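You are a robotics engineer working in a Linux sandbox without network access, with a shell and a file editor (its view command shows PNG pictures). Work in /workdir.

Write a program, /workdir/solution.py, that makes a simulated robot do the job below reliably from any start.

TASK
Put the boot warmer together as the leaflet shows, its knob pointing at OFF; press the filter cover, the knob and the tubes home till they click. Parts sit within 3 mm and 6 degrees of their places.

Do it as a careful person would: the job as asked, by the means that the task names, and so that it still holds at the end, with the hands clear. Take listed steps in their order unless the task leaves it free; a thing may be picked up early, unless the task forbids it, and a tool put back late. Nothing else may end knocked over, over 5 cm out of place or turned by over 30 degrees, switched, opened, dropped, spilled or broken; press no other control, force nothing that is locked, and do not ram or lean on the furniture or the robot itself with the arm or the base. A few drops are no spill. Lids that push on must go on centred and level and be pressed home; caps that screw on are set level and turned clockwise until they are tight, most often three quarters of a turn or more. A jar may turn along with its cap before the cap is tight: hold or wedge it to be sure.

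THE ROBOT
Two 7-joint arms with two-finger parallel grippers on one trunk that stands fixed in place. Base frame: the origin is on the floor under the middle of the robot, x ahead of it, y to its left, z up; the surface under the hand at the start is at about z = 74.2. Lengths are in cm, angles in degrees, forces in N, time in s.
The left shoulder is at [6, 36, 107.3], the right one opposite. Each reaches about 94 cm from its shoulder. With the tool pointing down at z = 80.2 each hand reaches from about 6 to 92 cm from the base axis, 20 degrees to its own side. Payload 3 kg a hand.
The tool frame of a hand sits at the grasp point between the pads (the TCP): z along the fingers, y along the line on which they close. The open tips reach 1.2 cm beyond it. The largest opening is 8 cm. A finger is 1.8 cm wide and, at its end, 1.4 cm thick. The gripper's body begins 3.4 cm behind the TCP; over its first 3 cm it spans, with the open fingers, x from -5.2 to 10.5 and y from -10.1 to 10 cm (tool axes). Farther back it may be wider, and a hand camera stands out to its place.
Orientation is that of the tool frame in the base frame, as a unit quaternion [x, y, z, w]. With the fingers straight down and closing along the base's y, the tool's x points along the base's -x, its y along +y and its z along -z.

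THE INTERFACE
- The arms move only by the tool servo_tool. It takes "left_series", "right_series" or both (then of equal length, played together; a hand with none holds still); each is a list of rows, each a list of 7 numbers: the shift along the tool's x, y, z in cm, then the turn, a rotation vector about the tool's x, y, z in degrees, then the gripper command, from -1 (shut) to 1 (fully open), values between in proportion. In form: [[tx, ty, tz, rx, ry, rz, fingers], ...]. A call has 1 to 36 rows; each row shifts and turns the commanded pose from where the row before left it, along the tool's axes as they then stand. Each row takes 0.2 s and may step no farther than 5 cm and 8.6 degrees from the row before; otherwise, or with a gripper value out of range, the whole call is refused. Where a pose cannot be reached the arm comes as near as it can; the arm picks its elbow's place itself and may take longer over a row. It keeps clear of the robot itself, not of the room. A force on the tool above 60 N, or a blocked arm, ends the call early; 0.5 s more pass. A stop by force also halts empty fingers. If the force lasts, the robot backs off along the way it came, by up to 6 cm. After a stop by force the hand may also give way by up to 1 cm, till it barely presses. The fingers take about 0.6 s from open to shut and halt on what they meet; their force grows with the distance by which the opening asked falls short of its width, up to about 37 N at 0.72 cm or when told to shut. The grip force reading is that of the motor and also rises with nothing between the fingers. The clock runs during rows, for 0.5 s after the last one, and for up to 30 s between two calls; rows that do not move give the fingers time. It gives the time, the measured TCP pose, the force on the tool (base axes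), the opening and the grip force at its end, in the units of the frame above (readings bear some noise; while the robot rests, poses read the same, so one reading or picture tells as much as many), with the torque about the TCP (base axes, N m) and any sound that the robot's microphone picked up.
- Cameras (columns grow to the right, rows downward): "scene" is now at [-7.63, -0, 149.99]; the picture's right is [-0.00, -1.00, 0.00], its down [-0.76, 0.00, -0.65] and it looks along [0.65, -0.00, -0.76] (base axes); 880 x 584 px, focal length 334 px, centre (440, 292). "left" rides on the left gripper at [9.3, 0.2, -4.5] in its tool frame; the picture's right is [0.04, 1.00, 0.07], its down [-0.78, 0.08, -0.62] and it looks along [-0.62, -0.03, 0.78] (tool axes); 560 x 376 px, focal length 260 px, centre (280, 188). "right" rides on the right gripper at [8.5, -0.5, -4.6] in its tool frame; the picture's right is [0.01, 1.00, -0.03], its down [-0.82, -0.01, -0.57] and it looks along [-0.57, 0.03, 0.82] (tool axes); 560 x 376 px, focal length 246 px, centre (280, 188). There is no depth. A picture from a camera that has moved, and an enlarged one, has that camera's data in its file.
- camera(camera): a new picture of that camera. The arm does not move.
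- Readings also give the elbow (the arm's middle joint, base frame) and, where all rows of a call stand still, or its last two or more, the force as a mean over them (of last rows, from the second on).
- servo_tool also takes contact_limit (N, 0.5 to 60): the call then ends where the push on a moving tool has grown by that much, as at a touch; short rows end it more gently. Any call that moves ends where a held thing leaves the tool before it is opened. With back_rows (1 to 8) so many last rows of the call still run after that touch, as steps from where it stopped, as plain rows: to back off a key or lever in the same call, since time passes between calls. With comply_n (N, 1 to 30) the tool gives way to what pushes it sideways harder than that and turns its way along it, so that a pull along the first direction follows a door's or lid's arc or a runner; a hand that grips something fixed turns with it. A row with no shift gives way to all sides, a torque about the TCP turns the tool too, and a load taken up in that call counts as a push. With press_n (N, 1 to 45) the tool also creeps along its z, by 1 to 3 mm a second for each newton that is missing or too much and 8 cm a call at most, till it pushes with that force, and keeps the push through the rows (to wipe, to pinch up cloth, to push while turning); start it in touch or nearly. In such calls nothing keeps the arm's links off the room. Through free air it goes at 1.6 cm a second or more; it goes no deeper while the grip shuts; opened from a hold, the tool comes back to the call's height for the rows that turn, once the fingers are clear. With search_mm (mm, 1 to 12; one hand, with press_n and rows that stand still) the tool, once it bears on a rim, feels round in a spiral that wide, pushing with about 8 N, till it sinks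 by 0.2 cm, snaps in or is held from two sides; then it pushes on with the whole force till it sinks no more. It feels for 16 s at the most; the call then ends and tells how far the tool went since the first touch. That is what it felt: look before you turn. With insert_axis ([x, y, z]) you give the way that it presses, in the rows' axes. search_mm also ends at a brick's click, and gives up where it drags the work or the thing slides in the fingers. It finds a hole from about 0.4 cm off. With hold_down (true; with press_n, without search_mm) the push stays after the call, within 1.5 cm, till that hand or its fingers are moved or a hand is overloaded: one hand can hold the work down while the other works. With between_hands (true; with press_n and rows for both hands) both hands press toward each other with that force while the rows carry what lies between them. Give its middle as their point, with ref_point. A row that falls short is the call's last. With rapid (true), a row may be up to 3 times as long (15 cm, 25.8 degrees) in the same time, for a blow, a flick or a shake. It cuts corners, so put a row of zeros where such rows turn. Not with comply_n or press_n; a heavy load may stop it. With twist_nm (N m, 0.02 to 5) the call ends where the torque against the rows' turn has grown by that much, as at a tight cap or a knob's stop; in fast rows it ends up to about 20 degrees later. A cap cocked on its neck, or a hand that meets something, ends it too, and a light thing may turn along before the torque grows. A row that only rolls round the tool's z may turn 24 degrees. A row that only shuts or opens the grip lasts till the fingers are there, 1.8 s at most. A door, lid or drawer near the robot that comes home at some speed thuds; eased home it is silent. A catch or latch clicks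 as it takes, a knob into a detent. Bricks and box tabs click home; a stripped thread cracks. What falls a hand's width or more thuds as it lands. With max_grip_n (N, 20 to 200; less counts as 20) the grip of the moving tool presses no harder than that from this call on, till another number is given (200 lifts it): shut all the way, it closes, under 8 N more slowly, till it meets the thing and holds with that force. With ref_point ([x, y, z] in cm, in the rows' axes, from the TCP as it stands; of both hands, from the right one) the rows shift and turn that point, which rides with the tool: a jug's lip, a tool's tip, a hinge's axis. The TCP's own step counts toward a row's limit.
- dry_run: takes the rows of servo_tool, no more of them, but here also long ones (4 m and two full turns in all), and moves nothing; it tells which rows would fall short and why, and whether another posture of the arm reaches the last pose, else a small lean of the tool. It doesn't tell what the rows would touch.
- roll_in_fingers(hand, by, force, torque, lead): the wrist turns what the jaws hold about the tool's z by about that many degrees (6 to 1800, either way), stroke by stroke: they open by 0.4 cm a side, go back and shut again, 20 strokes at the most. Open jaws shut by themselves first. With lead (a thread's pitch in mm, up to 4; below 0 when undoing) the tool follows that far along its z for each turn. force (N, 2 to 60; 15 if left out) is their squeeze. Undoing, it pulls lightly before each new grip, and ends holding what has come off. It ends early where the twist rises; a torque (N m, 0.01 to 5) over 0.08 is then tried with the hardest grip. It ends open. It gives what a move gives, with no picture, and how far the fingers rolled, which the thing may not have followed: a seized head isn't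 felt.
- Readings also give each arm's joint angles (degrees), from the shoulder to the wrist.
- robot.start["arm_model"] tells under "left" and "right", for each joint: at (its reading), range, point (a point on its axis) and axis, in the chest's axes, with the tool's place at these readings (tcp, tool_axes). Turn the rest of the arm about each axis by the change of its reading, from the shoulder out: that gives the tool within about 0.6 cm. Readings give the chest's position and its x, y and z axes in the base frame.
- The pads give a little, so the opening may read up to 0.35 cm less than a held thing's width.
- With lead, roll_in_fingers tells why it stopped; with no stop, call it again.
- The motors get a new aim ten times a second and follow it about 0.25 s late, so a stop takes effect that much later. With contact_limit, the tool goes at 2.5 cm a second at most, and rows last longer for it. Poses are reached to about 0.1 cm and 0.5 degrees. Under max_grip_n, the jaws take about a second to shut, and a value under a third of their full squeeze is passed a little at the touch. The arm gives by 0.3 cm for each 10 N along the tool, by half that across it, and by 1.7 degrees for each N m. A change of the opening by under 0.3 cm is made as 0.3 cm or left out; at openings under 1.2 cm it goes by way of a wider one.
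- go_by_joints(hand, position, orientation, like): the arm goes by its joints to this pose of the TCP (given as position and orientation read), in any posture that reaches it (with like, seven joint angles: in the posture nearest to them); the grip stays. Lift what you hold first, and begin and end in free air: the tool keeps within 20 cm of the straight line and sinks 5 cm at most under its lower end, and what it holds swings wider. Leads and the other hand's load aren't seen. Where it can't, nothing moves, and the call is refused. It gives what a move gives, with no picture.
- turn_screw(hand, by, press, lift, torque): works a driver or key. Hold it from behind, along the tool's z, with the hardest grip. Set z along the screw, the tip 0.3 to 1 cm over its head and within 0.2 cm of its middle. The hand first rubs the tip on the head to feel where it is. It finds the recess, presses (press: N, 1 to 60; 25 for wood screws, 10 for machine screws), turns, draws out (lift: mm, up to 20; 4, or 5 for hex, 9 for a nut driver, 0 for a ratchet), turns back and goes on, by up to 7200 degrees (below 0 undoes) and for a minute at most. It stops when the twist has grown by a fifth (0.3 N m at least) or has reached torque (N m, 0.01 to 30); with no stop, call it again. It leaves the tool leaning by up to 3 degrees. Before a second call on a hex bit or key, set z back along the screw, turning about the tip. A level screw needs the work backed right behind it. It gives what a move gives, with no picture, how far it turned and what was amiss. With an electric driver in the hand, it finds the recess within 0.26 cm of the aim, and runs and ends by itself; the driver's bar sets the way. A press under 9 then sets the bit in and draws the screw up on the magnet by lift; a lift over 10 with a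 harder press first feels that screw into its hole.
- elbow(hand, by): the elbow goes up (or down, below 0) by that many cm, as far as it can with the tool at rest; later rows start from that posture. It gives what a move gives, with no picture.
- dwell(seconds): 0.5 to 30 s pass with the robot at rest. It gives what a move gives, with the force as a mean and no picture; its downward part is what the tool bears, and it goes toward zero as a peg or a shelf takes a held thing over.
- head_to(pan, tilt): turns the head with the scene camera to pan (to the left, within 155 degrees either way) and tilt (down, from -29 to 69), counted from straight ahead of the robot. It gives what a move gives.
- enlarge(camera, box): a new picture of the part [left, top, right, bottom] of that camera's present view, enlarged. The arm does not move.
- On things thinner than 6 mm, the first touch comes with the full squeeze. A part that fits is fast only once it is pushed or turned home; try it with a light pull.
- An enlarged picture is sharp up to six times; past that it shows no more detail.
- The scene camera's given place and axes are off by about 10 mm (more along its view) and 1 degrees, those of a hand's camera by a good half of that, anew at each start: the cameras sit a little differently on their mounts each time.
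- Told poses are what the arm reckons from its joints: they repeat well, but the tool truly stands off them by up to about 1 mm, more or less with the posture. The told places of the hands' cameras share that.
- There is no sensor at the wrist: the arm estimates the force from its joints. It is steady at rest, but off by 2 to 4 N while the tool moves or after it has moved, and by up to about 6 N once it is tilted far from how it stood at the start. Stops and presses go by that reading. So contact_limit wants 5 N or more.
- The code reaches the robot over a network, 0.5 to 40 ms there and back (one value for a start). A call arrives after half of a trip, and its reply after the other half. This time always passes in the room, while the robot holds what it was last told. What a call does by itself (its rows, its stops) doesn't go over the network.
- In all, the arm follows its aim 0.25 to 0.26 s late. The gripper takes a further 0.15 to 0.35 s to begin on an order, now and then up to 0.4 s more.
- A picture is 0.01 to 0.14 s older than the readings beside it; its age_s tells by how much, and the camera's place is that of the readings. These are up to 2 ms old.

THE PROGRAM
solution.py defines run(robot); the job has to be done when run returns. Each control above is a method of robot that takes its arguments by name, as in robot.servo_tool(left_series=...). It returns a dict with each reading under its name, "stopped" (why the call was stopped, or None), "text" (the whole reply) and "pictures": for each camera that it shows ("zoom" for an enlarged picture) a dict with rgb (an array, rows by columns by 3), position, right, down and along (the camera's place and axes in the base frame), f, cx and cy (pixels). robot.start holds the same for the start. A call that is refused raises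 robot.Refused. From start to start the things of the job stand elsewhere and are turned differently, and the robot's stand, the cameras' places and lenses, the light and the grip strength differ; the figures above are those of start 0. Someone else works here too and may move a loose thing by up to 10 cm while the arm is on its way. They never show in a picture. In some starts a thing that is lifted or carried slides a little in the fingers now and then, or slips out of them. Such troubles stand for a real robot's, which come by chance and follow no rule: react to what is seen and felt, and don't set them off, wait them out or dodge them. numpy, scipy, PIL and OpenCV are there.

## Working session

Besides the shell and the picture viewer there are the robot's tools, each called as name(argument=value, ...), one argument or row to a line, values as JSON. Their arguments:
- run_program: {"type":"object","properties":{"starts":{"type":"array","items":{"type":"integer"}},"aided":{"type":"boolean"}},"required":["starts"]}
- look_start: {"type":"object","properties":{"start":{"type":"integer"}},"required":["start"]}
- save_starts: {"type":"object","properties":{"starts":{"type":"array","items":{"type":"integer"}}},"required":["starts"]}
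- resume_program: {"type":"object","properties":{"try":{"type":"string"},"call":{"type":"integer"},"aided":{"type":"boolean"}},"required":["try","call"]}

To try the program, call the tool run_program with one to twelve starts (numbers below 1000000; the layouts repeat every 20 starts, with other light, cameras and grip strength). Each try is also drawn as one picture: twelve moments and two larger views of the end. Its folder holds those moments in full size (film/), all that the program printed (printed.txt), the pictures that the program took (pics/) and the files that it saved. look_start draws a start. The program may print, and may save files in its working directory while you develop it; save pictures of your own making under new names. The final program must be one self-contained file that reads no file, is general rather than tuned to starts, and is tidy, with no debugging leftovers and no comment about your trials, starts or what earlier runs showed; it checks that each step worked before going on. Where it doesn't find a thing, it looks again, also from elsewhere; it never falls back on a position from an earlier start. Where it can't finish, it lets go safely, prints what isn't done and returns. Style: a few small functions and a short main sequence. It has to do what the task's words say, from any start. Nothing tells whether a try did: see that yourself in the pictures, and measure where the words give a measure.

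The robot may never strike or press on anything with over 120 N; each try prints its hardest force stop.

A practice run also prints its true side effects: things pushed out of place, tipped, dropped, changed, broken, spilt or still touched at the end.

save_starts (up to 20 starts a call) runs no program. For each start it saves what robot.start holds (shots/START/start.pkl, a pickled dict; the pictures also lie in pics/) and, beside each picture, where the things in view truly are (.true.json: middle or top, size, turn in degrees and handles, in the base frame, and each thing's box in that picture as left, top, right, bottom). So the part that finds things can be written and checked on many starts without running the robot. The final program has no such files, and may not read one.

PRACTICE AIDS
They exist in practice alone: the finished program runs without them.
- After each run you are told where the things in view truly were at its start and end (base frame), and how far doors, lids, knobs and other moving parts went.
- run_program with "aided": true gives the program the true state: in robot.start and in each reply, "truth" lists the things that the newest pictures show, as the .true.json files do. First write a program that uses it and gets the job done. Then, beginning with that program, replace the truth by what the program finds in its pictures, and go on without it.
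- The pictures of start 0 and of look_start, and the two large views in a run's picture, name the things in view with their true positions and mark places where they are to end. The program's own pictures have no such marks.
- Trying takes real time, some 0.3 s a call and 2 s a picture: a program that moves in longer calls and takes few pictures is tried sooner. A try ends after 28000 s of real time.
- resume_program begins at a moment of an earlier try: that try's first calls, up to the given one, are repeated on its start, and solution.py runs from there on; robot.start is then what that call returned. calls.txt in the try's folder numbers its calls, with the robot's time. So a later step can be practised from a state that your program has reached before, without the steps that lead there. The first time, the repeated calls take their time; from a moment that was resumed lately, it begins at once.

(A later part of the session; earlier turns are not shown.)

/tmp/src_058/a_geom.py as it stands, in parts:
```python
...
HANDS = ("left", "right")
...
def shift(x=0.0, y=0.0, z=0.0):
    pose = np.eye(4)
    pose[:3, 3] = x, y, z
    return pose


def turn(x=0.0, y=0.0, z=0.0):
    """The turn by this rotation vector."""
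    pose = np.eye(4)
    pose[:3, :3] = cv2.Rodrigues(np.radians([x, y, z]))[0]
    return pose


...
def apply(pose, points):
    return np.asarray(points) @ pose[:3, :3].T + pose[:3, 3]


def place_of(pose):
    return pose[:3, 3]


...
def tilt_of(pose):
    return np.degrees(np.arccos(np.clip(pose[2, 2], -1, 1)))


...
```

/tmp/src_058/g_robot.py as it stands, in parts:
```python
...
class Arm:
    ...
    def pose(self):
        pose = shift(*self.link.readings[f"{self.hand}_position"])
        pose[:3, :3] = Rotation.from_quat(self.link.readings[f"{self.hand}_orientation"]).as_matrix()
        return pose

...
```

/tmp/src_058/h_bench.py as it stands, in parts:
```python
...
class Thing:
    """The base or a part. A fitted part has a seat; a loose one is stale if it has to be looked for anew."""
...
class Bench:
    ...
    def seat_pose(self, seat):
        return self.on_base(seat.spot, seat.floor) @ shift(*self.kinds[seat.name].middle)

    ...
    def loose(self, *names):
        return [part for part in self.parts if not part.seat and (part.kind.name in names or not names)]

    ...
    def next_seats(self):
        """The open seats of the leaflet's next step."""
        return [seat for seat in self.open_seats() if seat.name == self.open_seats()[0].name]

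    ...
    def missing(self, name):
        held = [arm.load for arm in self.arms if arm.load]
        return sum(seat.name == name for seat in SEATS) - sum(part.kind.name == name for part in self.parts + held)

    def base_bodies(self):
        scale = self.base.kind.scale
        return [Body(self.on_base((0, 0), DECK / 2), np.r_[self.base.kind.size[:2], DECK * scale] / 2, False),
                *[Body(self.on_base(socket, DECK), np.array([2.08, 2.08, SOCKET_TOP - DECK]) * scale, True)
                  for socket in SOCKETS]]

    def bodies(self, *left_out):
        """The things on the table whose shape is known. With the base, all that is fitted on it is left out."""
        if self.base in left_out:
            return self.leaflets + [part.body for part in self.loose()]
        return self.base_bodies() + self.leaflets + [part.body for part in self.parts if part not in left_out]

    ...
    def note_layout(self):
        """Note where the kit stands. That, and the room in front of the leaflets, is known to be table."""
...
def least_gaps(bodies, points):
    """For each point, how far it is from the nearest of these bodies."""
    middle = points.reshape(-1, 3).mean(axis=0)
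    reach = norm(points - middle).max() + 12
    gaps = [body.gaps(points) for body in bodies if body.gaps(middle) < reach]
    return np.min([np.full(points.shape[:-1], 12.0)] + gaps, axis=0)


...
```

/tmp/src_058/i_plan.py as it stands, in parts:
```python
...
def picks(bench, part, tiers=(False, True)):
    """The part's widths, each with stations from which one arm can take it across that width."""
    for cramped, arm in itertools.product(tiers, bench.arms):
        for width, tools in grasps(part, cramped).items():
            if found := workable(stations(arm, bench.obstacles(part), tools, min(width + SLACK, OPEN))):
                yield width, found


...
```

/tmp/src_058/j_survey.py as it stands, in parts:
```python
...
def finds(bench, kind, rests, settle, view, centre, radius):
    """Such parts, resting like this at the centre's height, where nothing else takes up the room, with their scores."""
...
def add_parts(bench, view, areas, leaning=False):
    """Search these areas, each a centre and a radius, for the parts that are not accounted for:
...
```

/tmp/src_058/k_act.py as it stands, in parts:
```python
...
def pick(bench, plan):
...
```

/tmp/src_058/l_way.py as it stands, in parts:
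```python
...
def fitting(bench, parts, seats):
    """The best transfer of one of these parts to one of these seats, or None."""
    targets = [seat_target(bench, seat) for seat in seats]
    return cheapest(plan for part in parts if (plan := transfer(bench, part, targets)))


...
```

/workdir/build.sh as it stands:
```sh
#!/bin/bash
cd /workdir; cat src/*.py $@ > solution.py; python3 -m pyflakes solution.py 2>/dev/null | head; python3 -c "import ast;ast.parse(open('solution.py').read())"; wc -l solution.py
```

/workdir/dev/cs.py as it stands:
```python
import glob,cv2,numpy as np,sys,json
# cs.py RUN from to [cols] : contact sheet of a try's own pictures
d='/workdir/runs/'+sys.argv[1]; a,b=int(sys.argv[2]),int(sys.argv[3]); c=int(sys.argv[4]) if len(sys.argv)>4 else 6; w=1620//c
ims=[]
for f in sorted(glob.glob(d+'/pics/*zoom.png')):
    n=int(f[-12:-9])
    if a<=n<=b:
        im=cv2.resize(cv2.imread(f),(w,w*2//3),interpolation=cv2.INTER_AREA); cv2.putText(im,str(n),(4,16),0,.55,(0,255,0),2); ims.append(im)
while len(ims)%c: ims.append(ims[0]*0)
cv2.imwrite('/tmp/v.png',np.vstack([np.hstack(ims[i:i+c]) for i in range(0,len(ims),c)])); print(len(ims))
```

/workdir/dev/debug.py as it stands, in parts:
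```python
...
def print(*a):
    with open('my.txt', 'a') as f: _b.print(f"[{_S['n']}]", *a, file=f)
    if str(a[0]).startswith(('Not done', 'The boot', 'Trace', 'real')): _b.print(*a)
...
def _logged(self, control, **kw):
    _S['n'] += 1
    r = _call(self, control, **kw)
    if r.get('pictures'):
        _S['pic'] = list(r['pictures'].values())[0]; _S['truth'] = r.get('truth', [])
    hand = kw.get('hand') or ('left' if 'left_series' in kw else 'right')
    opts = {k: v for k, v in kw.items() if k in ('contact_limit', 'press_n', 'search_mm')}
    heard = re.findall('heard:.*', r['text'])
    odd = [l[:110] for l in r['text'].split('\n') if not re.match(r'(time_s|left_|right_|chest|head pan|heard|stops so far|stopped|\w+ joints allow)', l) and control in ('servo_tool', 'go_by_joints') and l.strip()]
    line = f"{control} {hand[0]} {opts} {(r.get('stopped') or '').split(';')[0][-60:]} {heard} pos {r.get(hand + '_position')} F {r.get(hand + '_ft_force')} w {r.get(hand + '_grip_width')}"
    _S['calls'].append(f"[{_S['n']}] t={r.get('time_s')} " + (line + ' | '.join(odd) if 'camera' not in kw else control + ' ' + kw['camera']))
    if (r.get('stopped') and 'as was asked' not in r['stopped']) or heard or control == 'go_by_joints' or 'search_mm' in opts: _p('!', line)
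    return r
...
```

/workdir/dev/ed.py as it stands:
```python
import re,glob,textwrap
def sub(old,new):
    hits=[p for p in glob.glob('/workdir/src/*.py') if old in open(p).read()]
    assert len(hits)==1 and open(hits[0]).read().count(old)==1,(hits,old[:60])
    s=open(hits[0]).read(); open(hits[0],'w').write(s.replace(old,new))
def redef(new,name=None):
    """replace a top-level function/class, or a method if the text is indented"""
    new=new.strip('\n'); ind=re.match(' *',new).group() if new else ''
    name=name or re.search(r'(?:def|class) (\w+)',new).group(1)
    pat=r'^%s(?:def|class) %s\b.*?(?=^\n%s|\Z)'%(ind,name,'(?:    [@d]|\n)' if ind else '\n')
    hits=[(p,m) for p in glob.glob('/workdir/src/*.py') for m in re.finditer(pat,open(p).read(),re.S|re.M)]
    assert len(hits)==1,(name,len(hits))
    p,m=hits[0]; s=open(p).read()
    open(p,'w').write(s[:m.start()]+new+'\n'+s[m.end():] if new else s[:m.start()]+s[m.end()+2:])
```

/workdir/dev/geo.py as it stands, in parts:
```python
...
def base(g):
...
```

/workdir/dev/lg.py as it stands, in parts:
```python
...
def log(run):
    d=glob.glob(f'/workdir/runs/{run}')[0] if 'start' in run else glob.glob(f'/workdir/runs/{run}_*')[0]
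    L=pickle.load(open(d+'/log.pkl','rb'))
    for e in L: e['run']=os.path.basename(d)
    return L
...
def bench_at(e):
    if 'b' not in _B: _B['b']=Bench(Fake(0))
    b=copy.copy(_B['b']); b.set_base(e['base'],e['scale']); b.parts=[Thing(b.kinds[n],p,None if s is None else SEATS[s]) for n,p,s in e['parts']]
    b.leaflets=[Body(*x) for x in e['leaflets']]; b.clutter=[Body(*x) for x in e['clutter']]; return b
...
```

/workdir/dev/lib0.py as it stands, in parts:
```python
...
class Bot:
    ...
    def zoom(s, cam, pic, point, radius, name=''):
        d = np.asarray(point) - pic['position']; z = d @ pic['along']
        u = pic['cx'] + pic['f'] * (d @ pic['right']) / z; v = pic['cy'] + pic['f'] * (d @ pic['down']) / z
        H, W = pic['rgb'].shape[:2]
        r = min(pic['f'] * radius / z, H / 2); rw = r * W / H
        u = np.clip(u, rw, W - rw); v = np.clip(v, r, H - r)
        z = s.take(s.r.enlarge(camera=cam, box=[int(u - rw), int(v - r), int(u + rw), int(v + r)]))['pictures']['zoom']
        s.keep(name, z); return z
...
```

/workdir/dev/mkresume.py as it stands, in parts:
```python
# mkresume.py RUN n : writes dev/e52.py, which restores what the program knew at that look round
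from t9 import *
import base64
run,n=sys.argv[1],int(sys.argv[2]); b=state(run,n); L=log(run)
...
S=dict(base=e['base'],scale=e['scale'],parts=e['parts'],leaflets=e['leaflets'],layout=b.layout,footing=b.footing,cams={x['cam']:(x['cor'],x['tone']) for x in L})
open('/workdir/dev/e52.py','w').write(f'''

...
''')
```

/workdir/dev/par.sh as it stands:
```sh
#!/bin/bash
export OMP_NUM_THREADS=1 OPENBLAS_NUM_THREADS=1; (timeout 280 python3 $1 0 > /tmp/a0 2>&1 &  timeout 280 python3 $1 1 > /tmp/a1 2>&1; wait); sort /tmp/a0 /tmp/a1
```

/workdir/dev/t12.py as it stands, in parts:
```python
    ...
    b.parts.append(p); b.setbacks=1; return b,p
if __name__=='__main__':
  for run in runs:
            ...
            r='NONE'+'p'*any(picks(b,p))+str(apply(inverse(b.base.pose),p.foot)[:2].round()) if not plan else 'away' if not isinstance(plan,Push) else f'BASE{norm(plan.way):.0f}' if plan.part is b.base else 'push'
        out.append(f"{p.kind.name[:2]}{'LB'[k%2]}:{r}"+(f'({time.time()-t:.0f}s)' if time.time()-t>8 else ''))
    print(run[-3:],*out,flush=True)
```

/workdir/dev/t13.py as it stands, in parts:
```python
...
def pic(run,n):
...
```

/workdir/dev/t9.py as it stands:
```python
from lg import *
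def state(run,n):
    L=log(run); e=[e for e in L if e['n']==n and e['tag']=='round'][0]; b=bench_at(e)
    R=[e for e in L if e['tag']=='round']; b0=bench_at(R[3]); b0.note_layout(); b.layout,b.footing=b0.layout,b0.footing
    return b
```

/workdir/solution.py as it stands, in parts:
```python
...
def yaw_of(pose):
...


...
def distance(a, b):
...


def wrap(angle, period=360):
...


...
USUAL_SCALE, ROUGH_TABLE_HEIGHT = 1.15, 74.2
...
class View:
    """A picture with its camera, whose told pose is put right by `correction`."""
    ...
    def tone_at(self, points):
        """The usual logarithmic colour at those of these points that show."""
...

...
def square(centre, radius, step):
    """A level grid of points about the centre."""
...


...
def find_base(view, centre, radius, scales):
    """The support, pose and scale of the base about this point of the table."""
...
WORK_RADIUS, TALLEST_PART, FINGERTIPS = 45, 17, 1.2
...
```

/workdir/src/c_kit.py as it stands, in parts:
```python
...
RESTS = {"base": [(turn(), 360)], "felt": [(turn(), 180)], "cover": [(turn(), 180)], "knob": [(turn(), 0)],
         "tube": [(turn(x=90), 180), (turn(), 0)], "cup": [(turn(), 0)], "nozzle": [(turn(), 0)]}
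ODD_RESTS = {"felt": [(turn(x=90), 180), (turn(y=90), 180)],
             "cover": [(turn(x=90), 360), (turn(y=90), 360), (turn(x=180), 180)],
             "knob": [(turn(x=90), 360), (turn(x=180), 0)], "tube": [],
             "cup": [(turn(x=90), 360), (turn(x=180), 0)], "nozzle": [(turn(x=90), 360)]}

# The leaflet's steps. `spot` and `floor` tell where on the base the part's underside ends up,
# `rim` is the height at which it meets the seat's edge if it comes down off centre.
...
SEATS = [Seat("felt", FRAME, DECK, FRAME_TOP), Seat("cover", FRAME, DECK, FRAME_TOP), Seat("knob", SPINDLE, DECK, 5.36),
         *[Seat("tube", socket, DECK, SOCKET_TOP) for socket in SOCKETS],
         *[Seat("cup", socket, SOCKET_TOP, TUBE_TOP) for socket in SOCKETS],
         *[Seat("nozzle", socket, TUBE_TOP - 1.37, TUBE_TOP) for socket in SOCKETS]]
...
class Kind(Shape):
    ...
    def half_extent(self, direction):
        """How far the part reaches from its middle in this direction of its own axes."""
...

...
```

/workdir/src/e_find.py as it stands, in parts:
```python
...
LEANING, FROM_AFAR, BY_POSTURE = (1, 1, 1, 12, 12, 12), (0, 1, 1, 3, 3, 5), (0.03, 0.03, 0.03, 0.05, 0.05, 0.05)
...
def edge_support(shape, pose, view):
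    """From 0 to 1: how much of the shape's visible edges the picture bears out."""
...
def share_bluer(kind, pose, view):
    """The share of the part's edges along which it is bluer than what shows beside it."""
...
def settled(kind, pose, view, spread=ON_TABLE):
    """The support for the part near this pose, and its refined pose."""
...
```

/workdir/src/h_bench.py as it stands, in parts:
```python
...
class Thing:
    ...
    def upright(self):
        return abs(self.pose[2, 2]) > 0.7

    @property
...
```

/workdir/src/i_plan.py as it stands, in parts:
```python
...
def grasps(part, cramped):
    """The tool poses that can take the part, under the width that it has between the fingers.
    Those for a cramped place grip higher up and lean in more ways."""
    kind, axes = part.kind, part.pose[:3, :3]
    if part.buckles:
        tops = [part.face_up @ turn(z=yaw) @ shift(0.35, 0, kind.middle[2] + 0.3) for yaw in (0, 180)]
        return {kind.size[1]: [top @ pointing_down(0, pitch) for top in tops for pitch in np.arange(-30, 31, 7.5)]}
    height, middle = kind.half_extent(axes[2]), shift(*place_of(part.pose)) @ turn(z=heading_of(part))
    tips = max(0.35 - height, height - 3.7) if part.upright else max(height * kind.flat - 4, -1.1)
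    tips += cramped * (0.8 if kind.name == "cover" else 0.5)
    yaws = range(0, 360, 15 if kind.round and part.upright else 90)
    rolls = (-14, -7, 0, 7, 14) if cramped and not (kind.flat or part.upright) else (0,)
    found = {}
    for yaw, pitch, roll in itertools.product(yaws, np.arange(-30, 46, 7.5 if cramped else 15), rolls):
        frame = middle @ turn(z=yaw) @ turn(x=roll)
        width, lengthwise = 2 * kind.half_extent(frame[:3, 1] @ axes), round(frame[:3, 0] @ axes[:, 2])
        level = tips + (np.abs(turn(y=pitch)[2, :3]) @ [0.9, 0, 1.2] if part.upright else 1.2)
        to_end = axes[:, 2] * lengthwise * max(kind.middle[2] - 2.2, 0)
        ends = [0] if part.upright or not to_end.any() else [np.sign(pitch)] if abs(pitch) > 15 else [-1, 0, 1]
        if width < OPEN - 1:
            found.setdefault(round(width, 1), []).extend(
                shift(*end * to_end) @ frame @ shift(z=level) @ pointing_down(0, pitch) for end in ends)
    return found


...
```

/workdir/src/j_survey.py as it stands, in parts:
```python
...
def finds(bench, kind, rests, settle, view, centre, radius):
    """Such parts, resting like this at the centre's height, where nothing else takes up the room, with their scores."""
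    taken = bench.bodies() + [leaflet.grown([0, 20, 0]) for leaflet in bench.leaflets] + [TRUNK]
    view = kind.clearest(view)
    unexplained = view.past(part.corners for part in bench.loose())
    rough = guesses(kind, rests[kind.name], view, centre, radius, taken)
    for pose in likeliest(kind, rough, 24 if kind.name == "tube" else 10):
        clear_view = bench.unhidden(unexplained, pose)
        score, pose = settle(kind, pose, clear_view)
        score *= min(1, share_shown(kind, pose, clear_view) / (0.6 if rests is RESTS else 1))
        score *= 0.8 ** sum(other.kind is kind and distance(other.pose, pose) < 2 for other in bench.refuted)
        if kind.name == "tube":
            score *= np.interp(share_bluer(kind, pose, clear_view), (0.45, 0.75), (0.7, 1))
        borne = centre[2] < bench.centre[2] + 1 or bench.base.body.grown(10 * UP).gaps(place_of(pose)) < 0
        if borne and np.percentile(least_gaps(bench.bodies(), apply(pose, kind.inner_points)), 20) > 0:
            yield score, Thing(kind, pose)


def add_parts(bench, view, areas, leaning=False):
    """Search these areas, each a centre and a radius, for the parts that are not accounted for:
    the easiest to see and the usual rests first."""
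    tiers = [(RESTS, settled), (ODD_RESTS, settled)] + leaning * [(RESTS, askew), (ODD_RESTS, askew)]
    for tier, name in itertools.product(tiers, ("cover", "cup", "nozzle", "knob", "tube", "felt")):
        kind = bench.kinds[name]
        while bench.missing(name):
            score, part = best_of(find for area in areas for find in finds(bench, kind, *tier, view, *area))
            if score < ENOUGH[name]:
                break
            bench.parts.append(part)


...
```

```bash
cd /workdir/dev && cat > t15.py <<'EOF'
from t13 import *
import solution as S
runs=sorted(os.path.basename(d) for p in ('054_*','058_start23[2-5]','053_*') for d in glob.glob('/workdir/runs/'+p))[int(sys.argv[1])::2]
keep=[]; bo=S.best_of
def spy(x): x=list(x); keep[:]=x; return bo(x)
S.best_of=spy; out=[]
for run in runs:
    p=pic(run,int(sorted(glob.glob(f'/workdir/runs/{run}/pics/*zoom.png'))[0][-12:-9])); c=np.array([60,0,74.2])
    v=View(p,table_tone=View(p).tone_at(square(c+[5,15,0],20,1))); s,pose,scale=S.find_base(v,c,WORK_RADIUS,USUAL_SCALE*np.array([.93,1,1.07]))
    out.append(f"{run[-3:]} {s:.2f}/{max(a for a,q,_ in keep[1:] if abs(wrap(yaw_of(q)-yaw_of(pose)))>20 or distance(q,pose)>5):.2f}")
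print(*out,sep=' | ')
EOF
./par.sh t15.py; python3 cs.py 054_start231 105 160 6
```

```text
191 0.68/0.37 | 193 0.79/0.29 | 195 0.72/0.39 | 197 0.83/0.28 | 199 0.81/0.32 | 206 0.76/0.31 | 220 0.75/0.46 | 222 0.80/0.31 | 224 0.75/0.40 | 226 0.78/0.34 | 228 0.80/0.29 | 230 0.82/0.25 | 232 0.77/0.25 | 234 0.80/0.31
192 0.80/0.30 | 194 0.81/0.29 | 196 0.80/0.32 | 198 0.84/0.23 | 203 0.78/0.28 | 208 0.79/0.28 | 221 0.83/0.45 | 223 0.81/0.32 | 225 0.79/0.46 | 227 0.64/0.26 | 229 0.79/0.44 | 231 0.65/0.33 | 233 0.81/0.28 | 235 0.78/0.35
12
```

View /tmp/v.png

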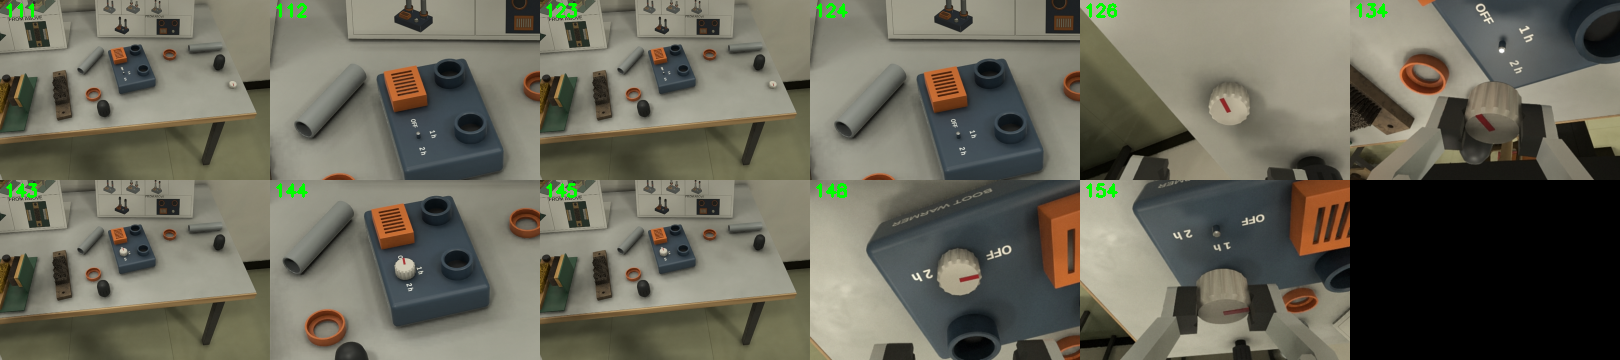

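```bash
cd /workdir/dev && python3 cs.py 054_start225 222 345 7
```

```text
49
```

View /tmp/v.png

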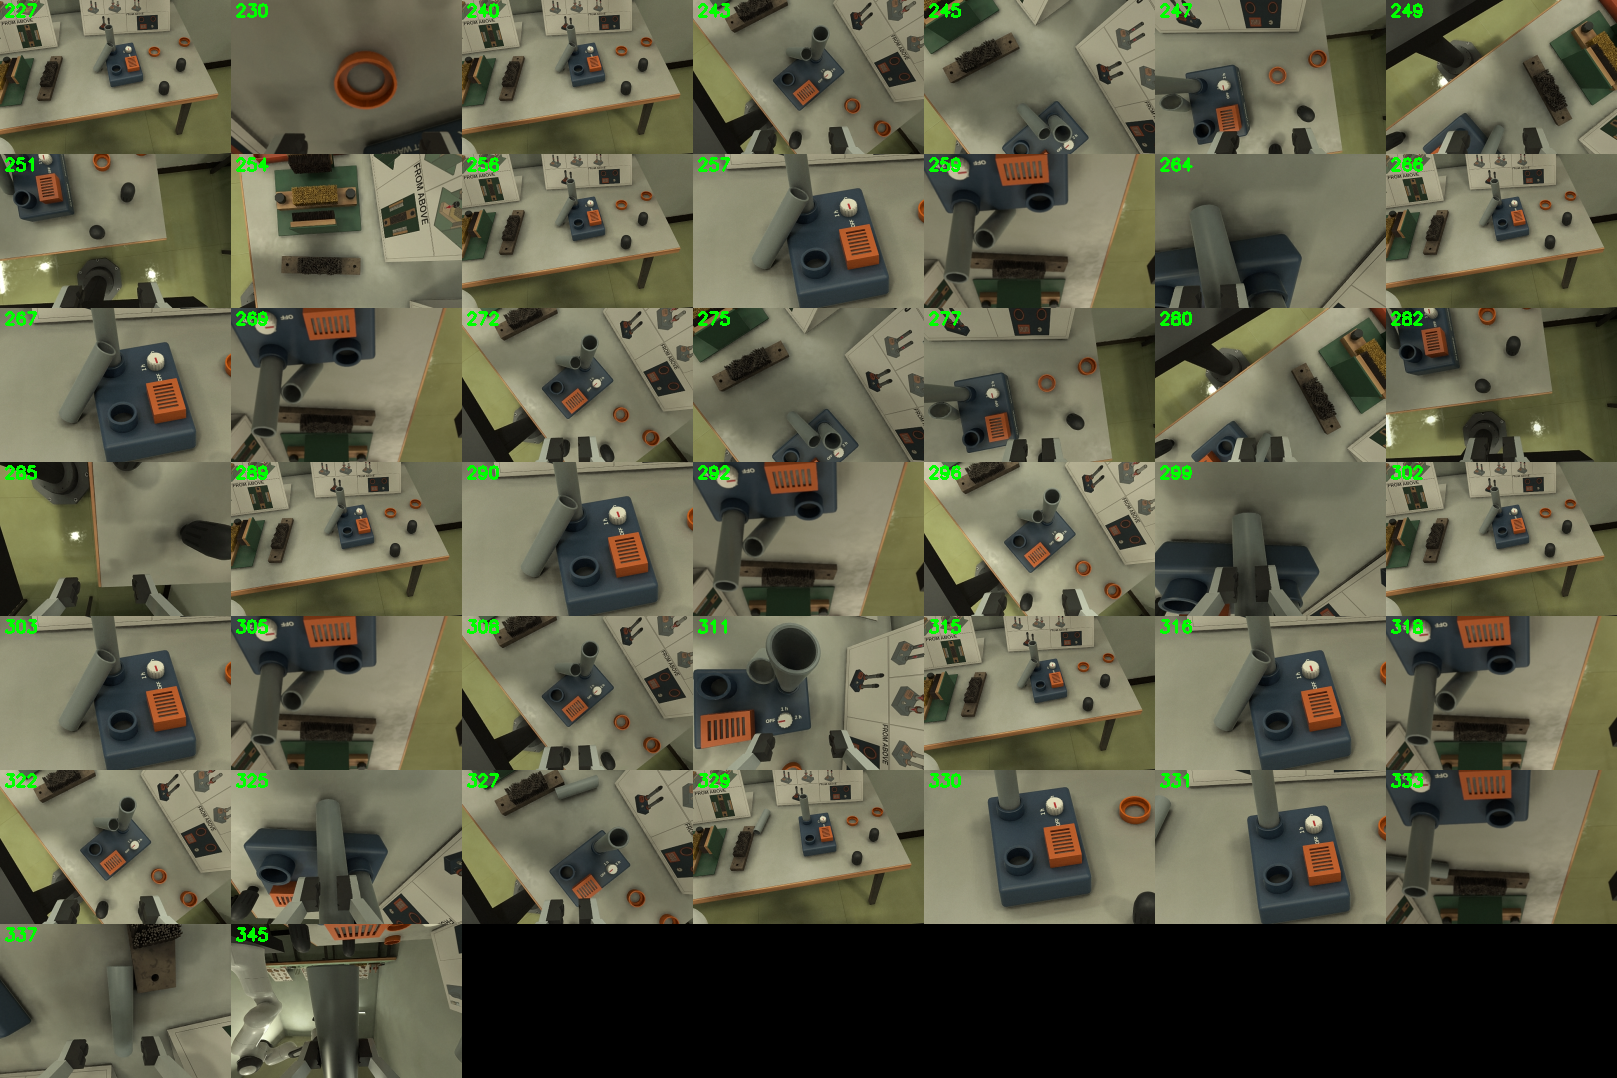

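```bash
cd /workdir/dev && cat > t16.py <<'EOF'
from t13 import *
from t9 import state
import time
L=log('055_start225'); R=[e for e in L if e['tag']=='round']; cams={x['cam']:(x['cor'],x['tone']) for x in L}
def fresh():
    b=bench_at(R[0]); b.note_layout(); b.base.pose=shift(z=R[3]['base'][2,3]-b.base.pose[2,3])@b.base.pose
    b.parts=[Thing(b.kinds[s.name],b.seat_pose(s),s) for s in SEATS[:3]+[SEATS[4]]]; b.refuted=[]; return b
F={}
def V(n):
    p=pic('054_start225',n)
    if p['position'][2]>140: return View(p,*cams['scene'])
    b=fresh(); vs=[View(p,*cams[c]) for c in HANDS]
    return max(vs,key=lambda v:edge_support(b.base.kind,b.base.pose,v))
LEAN={'tube':[(turn(x=a),360) for a in (25,45,65)]}
if __name__=='__main__':
  for n in (240,243,245,249,275):
    b=fresh(); v=V(n); k=b.kinds['tube']
    for nm,rests,settle in (('rest',RESTS,settled),('lean',LEAN,settled),('lean+',LEAN,lambda *a:settled(*a,LEANING)),('askew',RESTS,askew)):
        t=time.time(); f=sorted(finds(b,k,rests,settle,v,b.centre,33),key=lambda x:-x[0])[:2]
        print(n,nm,[(round(float(s),2),place_of(p.pose).round(1),round(tilt_of(p.pose)),round(float(least_gaps(b.bodies(),p.corners).min()),1)) for s,p in f],f'{time.time()-t:.0f}s')
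EOF
python3 t16.py | sed 's/array//g'
```

```text
240 rest [(0.56, ([63.5, 12.1, 76.5]), 90, -1.7), (0.36, ([64.9, 11.6, 76.5]), 90, -1.7)] 1s
240 lean [(0.63, ([61.2, 11.4, 79.3]), 65, -1.5), (0.61, ([58.9, 11.3, 81. ]), 45, -1.4)] 7s
240 lean+ [(0.73, ([58.6, 11.2, 81.4]), 39, -0.4), (0.68, ([61.7, 11.4, 78.9]), 60, -1.5)] 7s
240 askew [(0.58, ([62.7, 12.1, 77.1]), 93, -1.9), (0.34, ([37.4,  7.1, 76.2]), 93, 8.0)] 20s
243 rest [(0.6, ([62.9, -9.9, 81.9]), 0, 4.4), (0.49, ([ 66. , -18.5,  81.9]), 0, 12.0)] 2s
243 lean [(0.6, ([58.1, 12. , 81. ]), 45, 0.0), (0.54, ([ 65.4, -11.4,  82. ]), 25, 6.6)] 9s
243 lean+ [(0.58, ([58. , 12.2, 80.6]), 46, 0.1), (0.55, ([ 65.2, -11.2,  82.5]), 25, 6.5)] 9s
243 askew [(0.47, ([ 61.3, -11.5,  81.6]), 20, 5.9), (0.44, ([ 67.2, -30. ,  75.7]), 92, 8.2)] 11s
245 rest [(0.34, ([57.8, 13.3, 76.5]), 90, -2.5), (0.28, ([59.2, 29.4, 76.5]), 90, 9.7)] 1s
245 lean [(0.5, ([58.8, 11.8, 81. ]), 45, 0.2), (0.4, ([59.2, 10.1, 82. ]), 25, -0.6)] 5s
245 lean+ [(0.55, ([58.9, 11.4, 81.5]), 40, 0.1), (0.5, ([59.1, 10.8, 82.1]), 32, -0.0)] 5s
245 askew [(0.35, ([57.9, 13.2, 76.9]), 78, -2.5), (0.32, ([55.4, 29.4, 77.1]), 99, 12.0)] 10s
249 rest [(0.32, ([50.6, 30.3, 76.5]), 90, 12.0), (0.29, ([37.8, 17.5, 76.5]), 90, 7.2)] 1s
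249 lean [(0.43, ([59.4, 10.6, 79.3]), 65, -1.4), (0.35, ([32.3, 20. , 81. ]), 45, 12.0)] 5s
249 lean+ [(0.48, ([59.2, 10.8, 80.2]), 55, -0.9), (0.36, ([31.9, 19.9, 80.8]), 47, 12.0)] 5s
249 askew [(0.34, ([50.5, 30. , 76.7]), 77, 12.0), (0.34, ([50.7, 30.2, 76.2]), 80, 12.0)] 11s
275 rest [(0.33, ([57.8, 13.3, 76.5]), 90, -2.5), (0.31, ([53. , 10.7, 76.5]), 90, -0.3)] 1s
275 lean [(0.51, ([58.8, 11.7, 81. ]), 45, 0.2), (0.4, ([59.2, 10.1, 82. ]), 25, -0.6)] 6s
275 lean+ [(0.53, ([59. , 10.9, 82.1]), 32, -0.0), (0.52, ([58.8, 11.6, 81.5]), 40, 0.1)] 6s
275 askew [(0.38, ([58. , 13.3, 77.4]), 78, -2.5), (0.35, ([56.3,  9.2, 82.4]), 20, -1.3)] 11s
```

```bash
cd /workdir/dev && python3 - <<'EOF'
from ed import *
sub('''             "cup": [(turn(x=90), 360), (turn(x=180), 0)], "nozzle": [(turn(x=90), 360)]}
''','''             "cup": [(turn(x=90), 360), (turn(x=180), 0)], "nozzle": [(turn(x=90), 360)]}
AGAINST_BASE = {"tube": [(turn(x=tilt), 360) for tilt in range(20, 80, 10)]}
''')
sub('''            score *= np.interp(share_bluer(kind, pose, clear_view), (0.45, 0.75), (0.7, 1))
''','''            gap = least_gaps(bench.base_bodies(), apply(pose, kind.corners)).min()
            score *= -0.9 < gap < (0.4 if rests is AGAINST_BASE else np.inf)
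            score *= np.interp(share_bluer(kind, pose, clear_view), (0.45, 0.75), (0.7, 1))
''')
sub('''    tiers = [(RESTS, settled), (ODD_RESTS, settled)] + leaning * [(RESTS, askew), (ODD_RESTS, askew)]
''','''    tiers = [(rests, settled) for rests in (RESTS, ODD_RESTS, AGAINST_BASE)]
    tiers += leaning * [(RESTS, askew), (ODD_RESTS, askew)]
''')
sub("        while bench.missing(name):\n            score, part","        while name in tier[0] and bench.missing(name):\n            score, part")
sub("        return abs(self.pose[2, 2]) > 0.7\n","        return abs(self.pose[2, 2]) > (0.7 if self.kind.flat else 0.96)\n")
sub("        width, lengthwise = 2 * kind.half_extent(frame[:3, 1] @ axes), round(frame[:3, 0] @ axes[:, 2])\n",
    "        width, lengthwise = 2 * kind.half_extent(frame[:3, 1] @ axes), np.sign(round(2 * frame[:3, 0] @ axes[:, 2]))\n")
EOF
cd ..; ./build.sh; cd dev; python3 - <<'EOF' | sed 's/array//g'
from t16 import *
import base64
for n in (227,256,243,245):
    b=fresh(); t=time.time(); add_parts(b,V(n),[(b.middle,45)])
    print(n,[(p.kind.name,place_of(p.pose).round(1),round(tilt_of(p.pose))) for p in b.loose('tube')],f'{time.time()-t:.0f}s')
    for p in b.loose('tube'):
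        print('  ',[(w,len(f)) for w,f in picks(b,p)],(q:=fitting(b,[p],b.next_seats())) and (q.cost,q.pick.tool[:3,2:].T))
b=fresh(); b0=state('055_start225',R[3]['n'])
S=dict(base=b.base.pose,scale=b.base.kind.scale,parts=[(p.kind.name,p.pose,SEATS.index(p.seat)) for p in b.fitted],leaflets=[tuple(x) for x in b.leaflets],layout=b0.layout,footing=b0.footing,cams=cams)
s=open('mkresume.py').read(); exec(s[s.index("open('/workdir/dev/e52.py'"):])
d='/workdir/runs/054_start225'
pics=[f[-12:-9] for f in sorted(glob.glob(d+'/pics/*zoom.png'))]; calls=[l.split()[0] for l in open(d+'/calls.txt') if 'enlarge' in l]
print([(p,c) for p,c in zip(pics,calls) if 205<int(p)<245])
EOF
```

```text
2104 solution.py
227 [('tube', ([58.6, 11.2, 81.3]), 40)] 26s
   [(np.float64(3.4), 5), (np.float64(3.4), 2), (np.float64(6.0), 12), (np.float64(4.8), 19), (np.float64(3.4), 9), (np.float64(6.0), 10), (np.float64(4.8), 12), (np.float64(3.4), 4)] (np.float64(7.439717938645698), ([[ 0.14, -0.22, -0.97],
       [58.63, 11.24, 81.44]]))
256 [('tube', ([58.7, 11.2, 81.3]), 40)] 26s
   [(np.float64(3.4), 5), (np.float64(3.4), 2), (np.float64(6.0), 12), (np.float64(4.8), 19), (np.float64(3.4), 9), (np.float64(6.0), 10), (np.float64(4.8), 11), (np.float64(3.4), 4)] (np.float64(7.470464542448161), ([[ 0.14, -0.22, -0.97],
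       [58.65, 11.23, 81.44]]))
243 [] 28s
245 [('tube', ([58.9, 11.4, 81.3]), 40)] 13s
   [(np.float64(3.4), 5), (np.float64(3.4), 1), (np.float64(6.0), 17), (np.float64(4.8), 21), (np.float64(3.4), 10), (np.float64(6.0), 7), (np.float64(4.8), 11), (np.float64(3.4), 4)] (np.float64(7.905929656588175), ([[ 0.  , -0.  , -1.  ],
       [57.86, 14.43, 77.64]]))
[('208', '176'), ('209', '177'), ('212', '179'), ('215', '182'), ('227', '193'), ('230', '195'), ('240', '205'), ('243', '207')]
```

```bash
cd /workdir && ls && ls src dev && wc -l src/*.py && cat build.sh && diff -r /tmp/src_058 src
```

```text
build.sh
dev
pics
runs
shots
solution.py
src
start0
survey.py
dev:
bundle.py
cache
cal.py
cal2.py
cal3.pkl
cal3.py
cal4.py
cal5.py
cands.py
cs.py
data.py
debug.py
drop.py
e1.py
e10.py
e11.py
e12.py
e13.py
e14.py
e15.py
e16.py
e2.py
e3.py
e4.py
e5.py
e50.py
e51.py
e52.py
e6.py
e7.py
e8.py
e8b.py
e9.py
ed.py
fs.py
fv.py
geo.py
geo2.py
lf.py
lg.py
lib0.py
mkresume.py
o1.txt
o2.txt
par.sh
rng.sh
scenecal.pkl
sim.py
src_026
sum.sh
t.py
t10.py
t10.sh
t11.py
t12.py
t13.py
t14.py
t15.py
t16.py
t2.py
t3.py
t4.py
t5.py
t6.py
t7.py
t8.py
t9.py
tubefix.pkl
tubes.py
viz.py

src:
a_geom.py
b_shapes.py
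c_kit.py
d_view.py
e_find.py
f_kin.py
g_robot.py
h_bench.py
i_plan.py
j_survey.py
k_act.py
l_way.py
m_main.py
    92 src/a_geom.py
   101 src/b_shapes.py
    94 src/c_kit.py
   166 src/d_view.py
   222 src/e_find.py
    92 src/f_kin.py
   146 src/g_robot.py
   198 src/h_bench.py
   194 src/i_plan.py
   243 src/j_survey.py
   316 src/k_act.py
   182 src/l_way.py
    58 src/m_main.py
  2104 total
#!/bin/bash
cd /workdir; cat src/*.py $@ > solution.py; python3 -m pyflakes solution.py 2>/dev/null | head; python3 -c "import ast;ast.parse(open('solution.py').read())"; wc -l solution.py
diff -r /tmp/src_058/b_shapes.py src/b_shapes.py
12c12,13
<     """A profile of (offset, height) points swept round an axis, or round a rectangle of half sizes `half`."""
---
>     """A profile of (offset, height) points swept round an axis, or round a rectangle of half sizes `half`
>     whose corners are rounded with the radius `corner`."""
16c17
<     def __init__(self, profile, half=(0, 0), at=(0, 0)):
---
>     def __init__(self, profile, half=(0, 0), at=(0, 0), corner=0):
17a19
>         self.corner = corner
40,41c42,46
<         flat = self.at + ring[:, None] * (self.half + profile[:, :1])
<         here = np.dstack([flat, np.broadcast_to(profile[:, 1], flat.shape[:2])])
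---
>         flat = ring[:, None] * (self.half + profile[:, :1])
>         if self.corner:
>             outer = np.sign(flat) * np.maximum(np.abs(flat) - self.half + self.corner, 0)
>             flat += unit(outer) * np.abs(outer).max(axis=2, keepdims=True) - outer
>         here = np.dstack([self.at + flat, np.broadcast_to(profile[:, 1], flat.shape[:2])])
diff -r /tmp/src_058/c_kit.py src/c_kit.py
22c22
<               half=(9.5, 6.5)),
---
>               half=(9.5, 6.5), corner=0.78),
51a52
> AGAINST_BASE = {"tube": [(turn(x=tilt), 360) for tilt in range(20, 80, 10)]}
diff -r /tmp/src_058/e_find.py src/e_find.py
154a155,163
> def lined_up(kind, pose, view, radius):
>     """The pose within this radius, at any height and range, in which the thing lies best on the view.
>     A fit that begins farther off, and so smaller, does not take the rim of its shadow for its foot."""
>     pose = followed([Thing(kind, pose)], view, radius) @ pose
>     sight = place_of(pose) - place_of(view.pose)
>     fits = [refined(kind, shift(*share * sight) @ pose, view, ADRIFT) for share in (0, 0.04)]
>     return max(fits, key=lambda there: edge_support(kind, there, view))
> 
> 
172,173c181
<         roughly = [(followed([Thing(base, there)], view, radius) @ there, view) for _, there, view in model(x)]
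<         matches = [match_edges(base, refined(base, there, view, ADRIFT), view, 0.1) for there, view in roughly]
---
>         matches = [match_edges(base, lined_up(base, there, view, radius), view, 0.1) for _, there, view in model(x)]
diff -r /tmp/src_058/h_bench.py src/h_bench.py
29c29
<         return abs(self.pose[2, 2]) > 0.7
---
>         return abs(self.pose[2, 2]) > (0.7 if self.kind.flat else 0.96)
diff -r /tmp/src_058/i_plan.py src/i_plan.py
70c70
<         width, lengthwise = 2 * kind.half_extent(frame[:3, 1] @ axes), round(frame[:3, 0] @ axes[:, 2])
---
>         width, lengthwise = 2 * kind.half_extent(frame[:3, 1] @ axes), np.sign(round(2 * frame[:3, 0] @ axes[:, 2]))
diff -r /tmp/src_058/j_survey.py src/j_survey.py
50a51,52
>             gap = least_gaps(bench.base_bodies(), apply(pose, kind.corners)).min()
>             score *= -0.9 < gap < (0.4 if rests is AGAINST_BASE else np.inf)
60c62,63
<     tiers = [(RESTS, settled), (ODD_RESTS, settled)] + leaning * [(RESTS, askew), (ODD_RESTS, askew)]
---
>     tiers = [(rests, settled) for rests in (RESTS, ODD_RESTS, AGAINST_BASE)]
>     tiers += leaning * [(RESTS, askew), (ODD_RESTS, askew)]
63c66
<         while bench.missing(name):
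---
>         while name in tier[0] and bench.missing(name):
```

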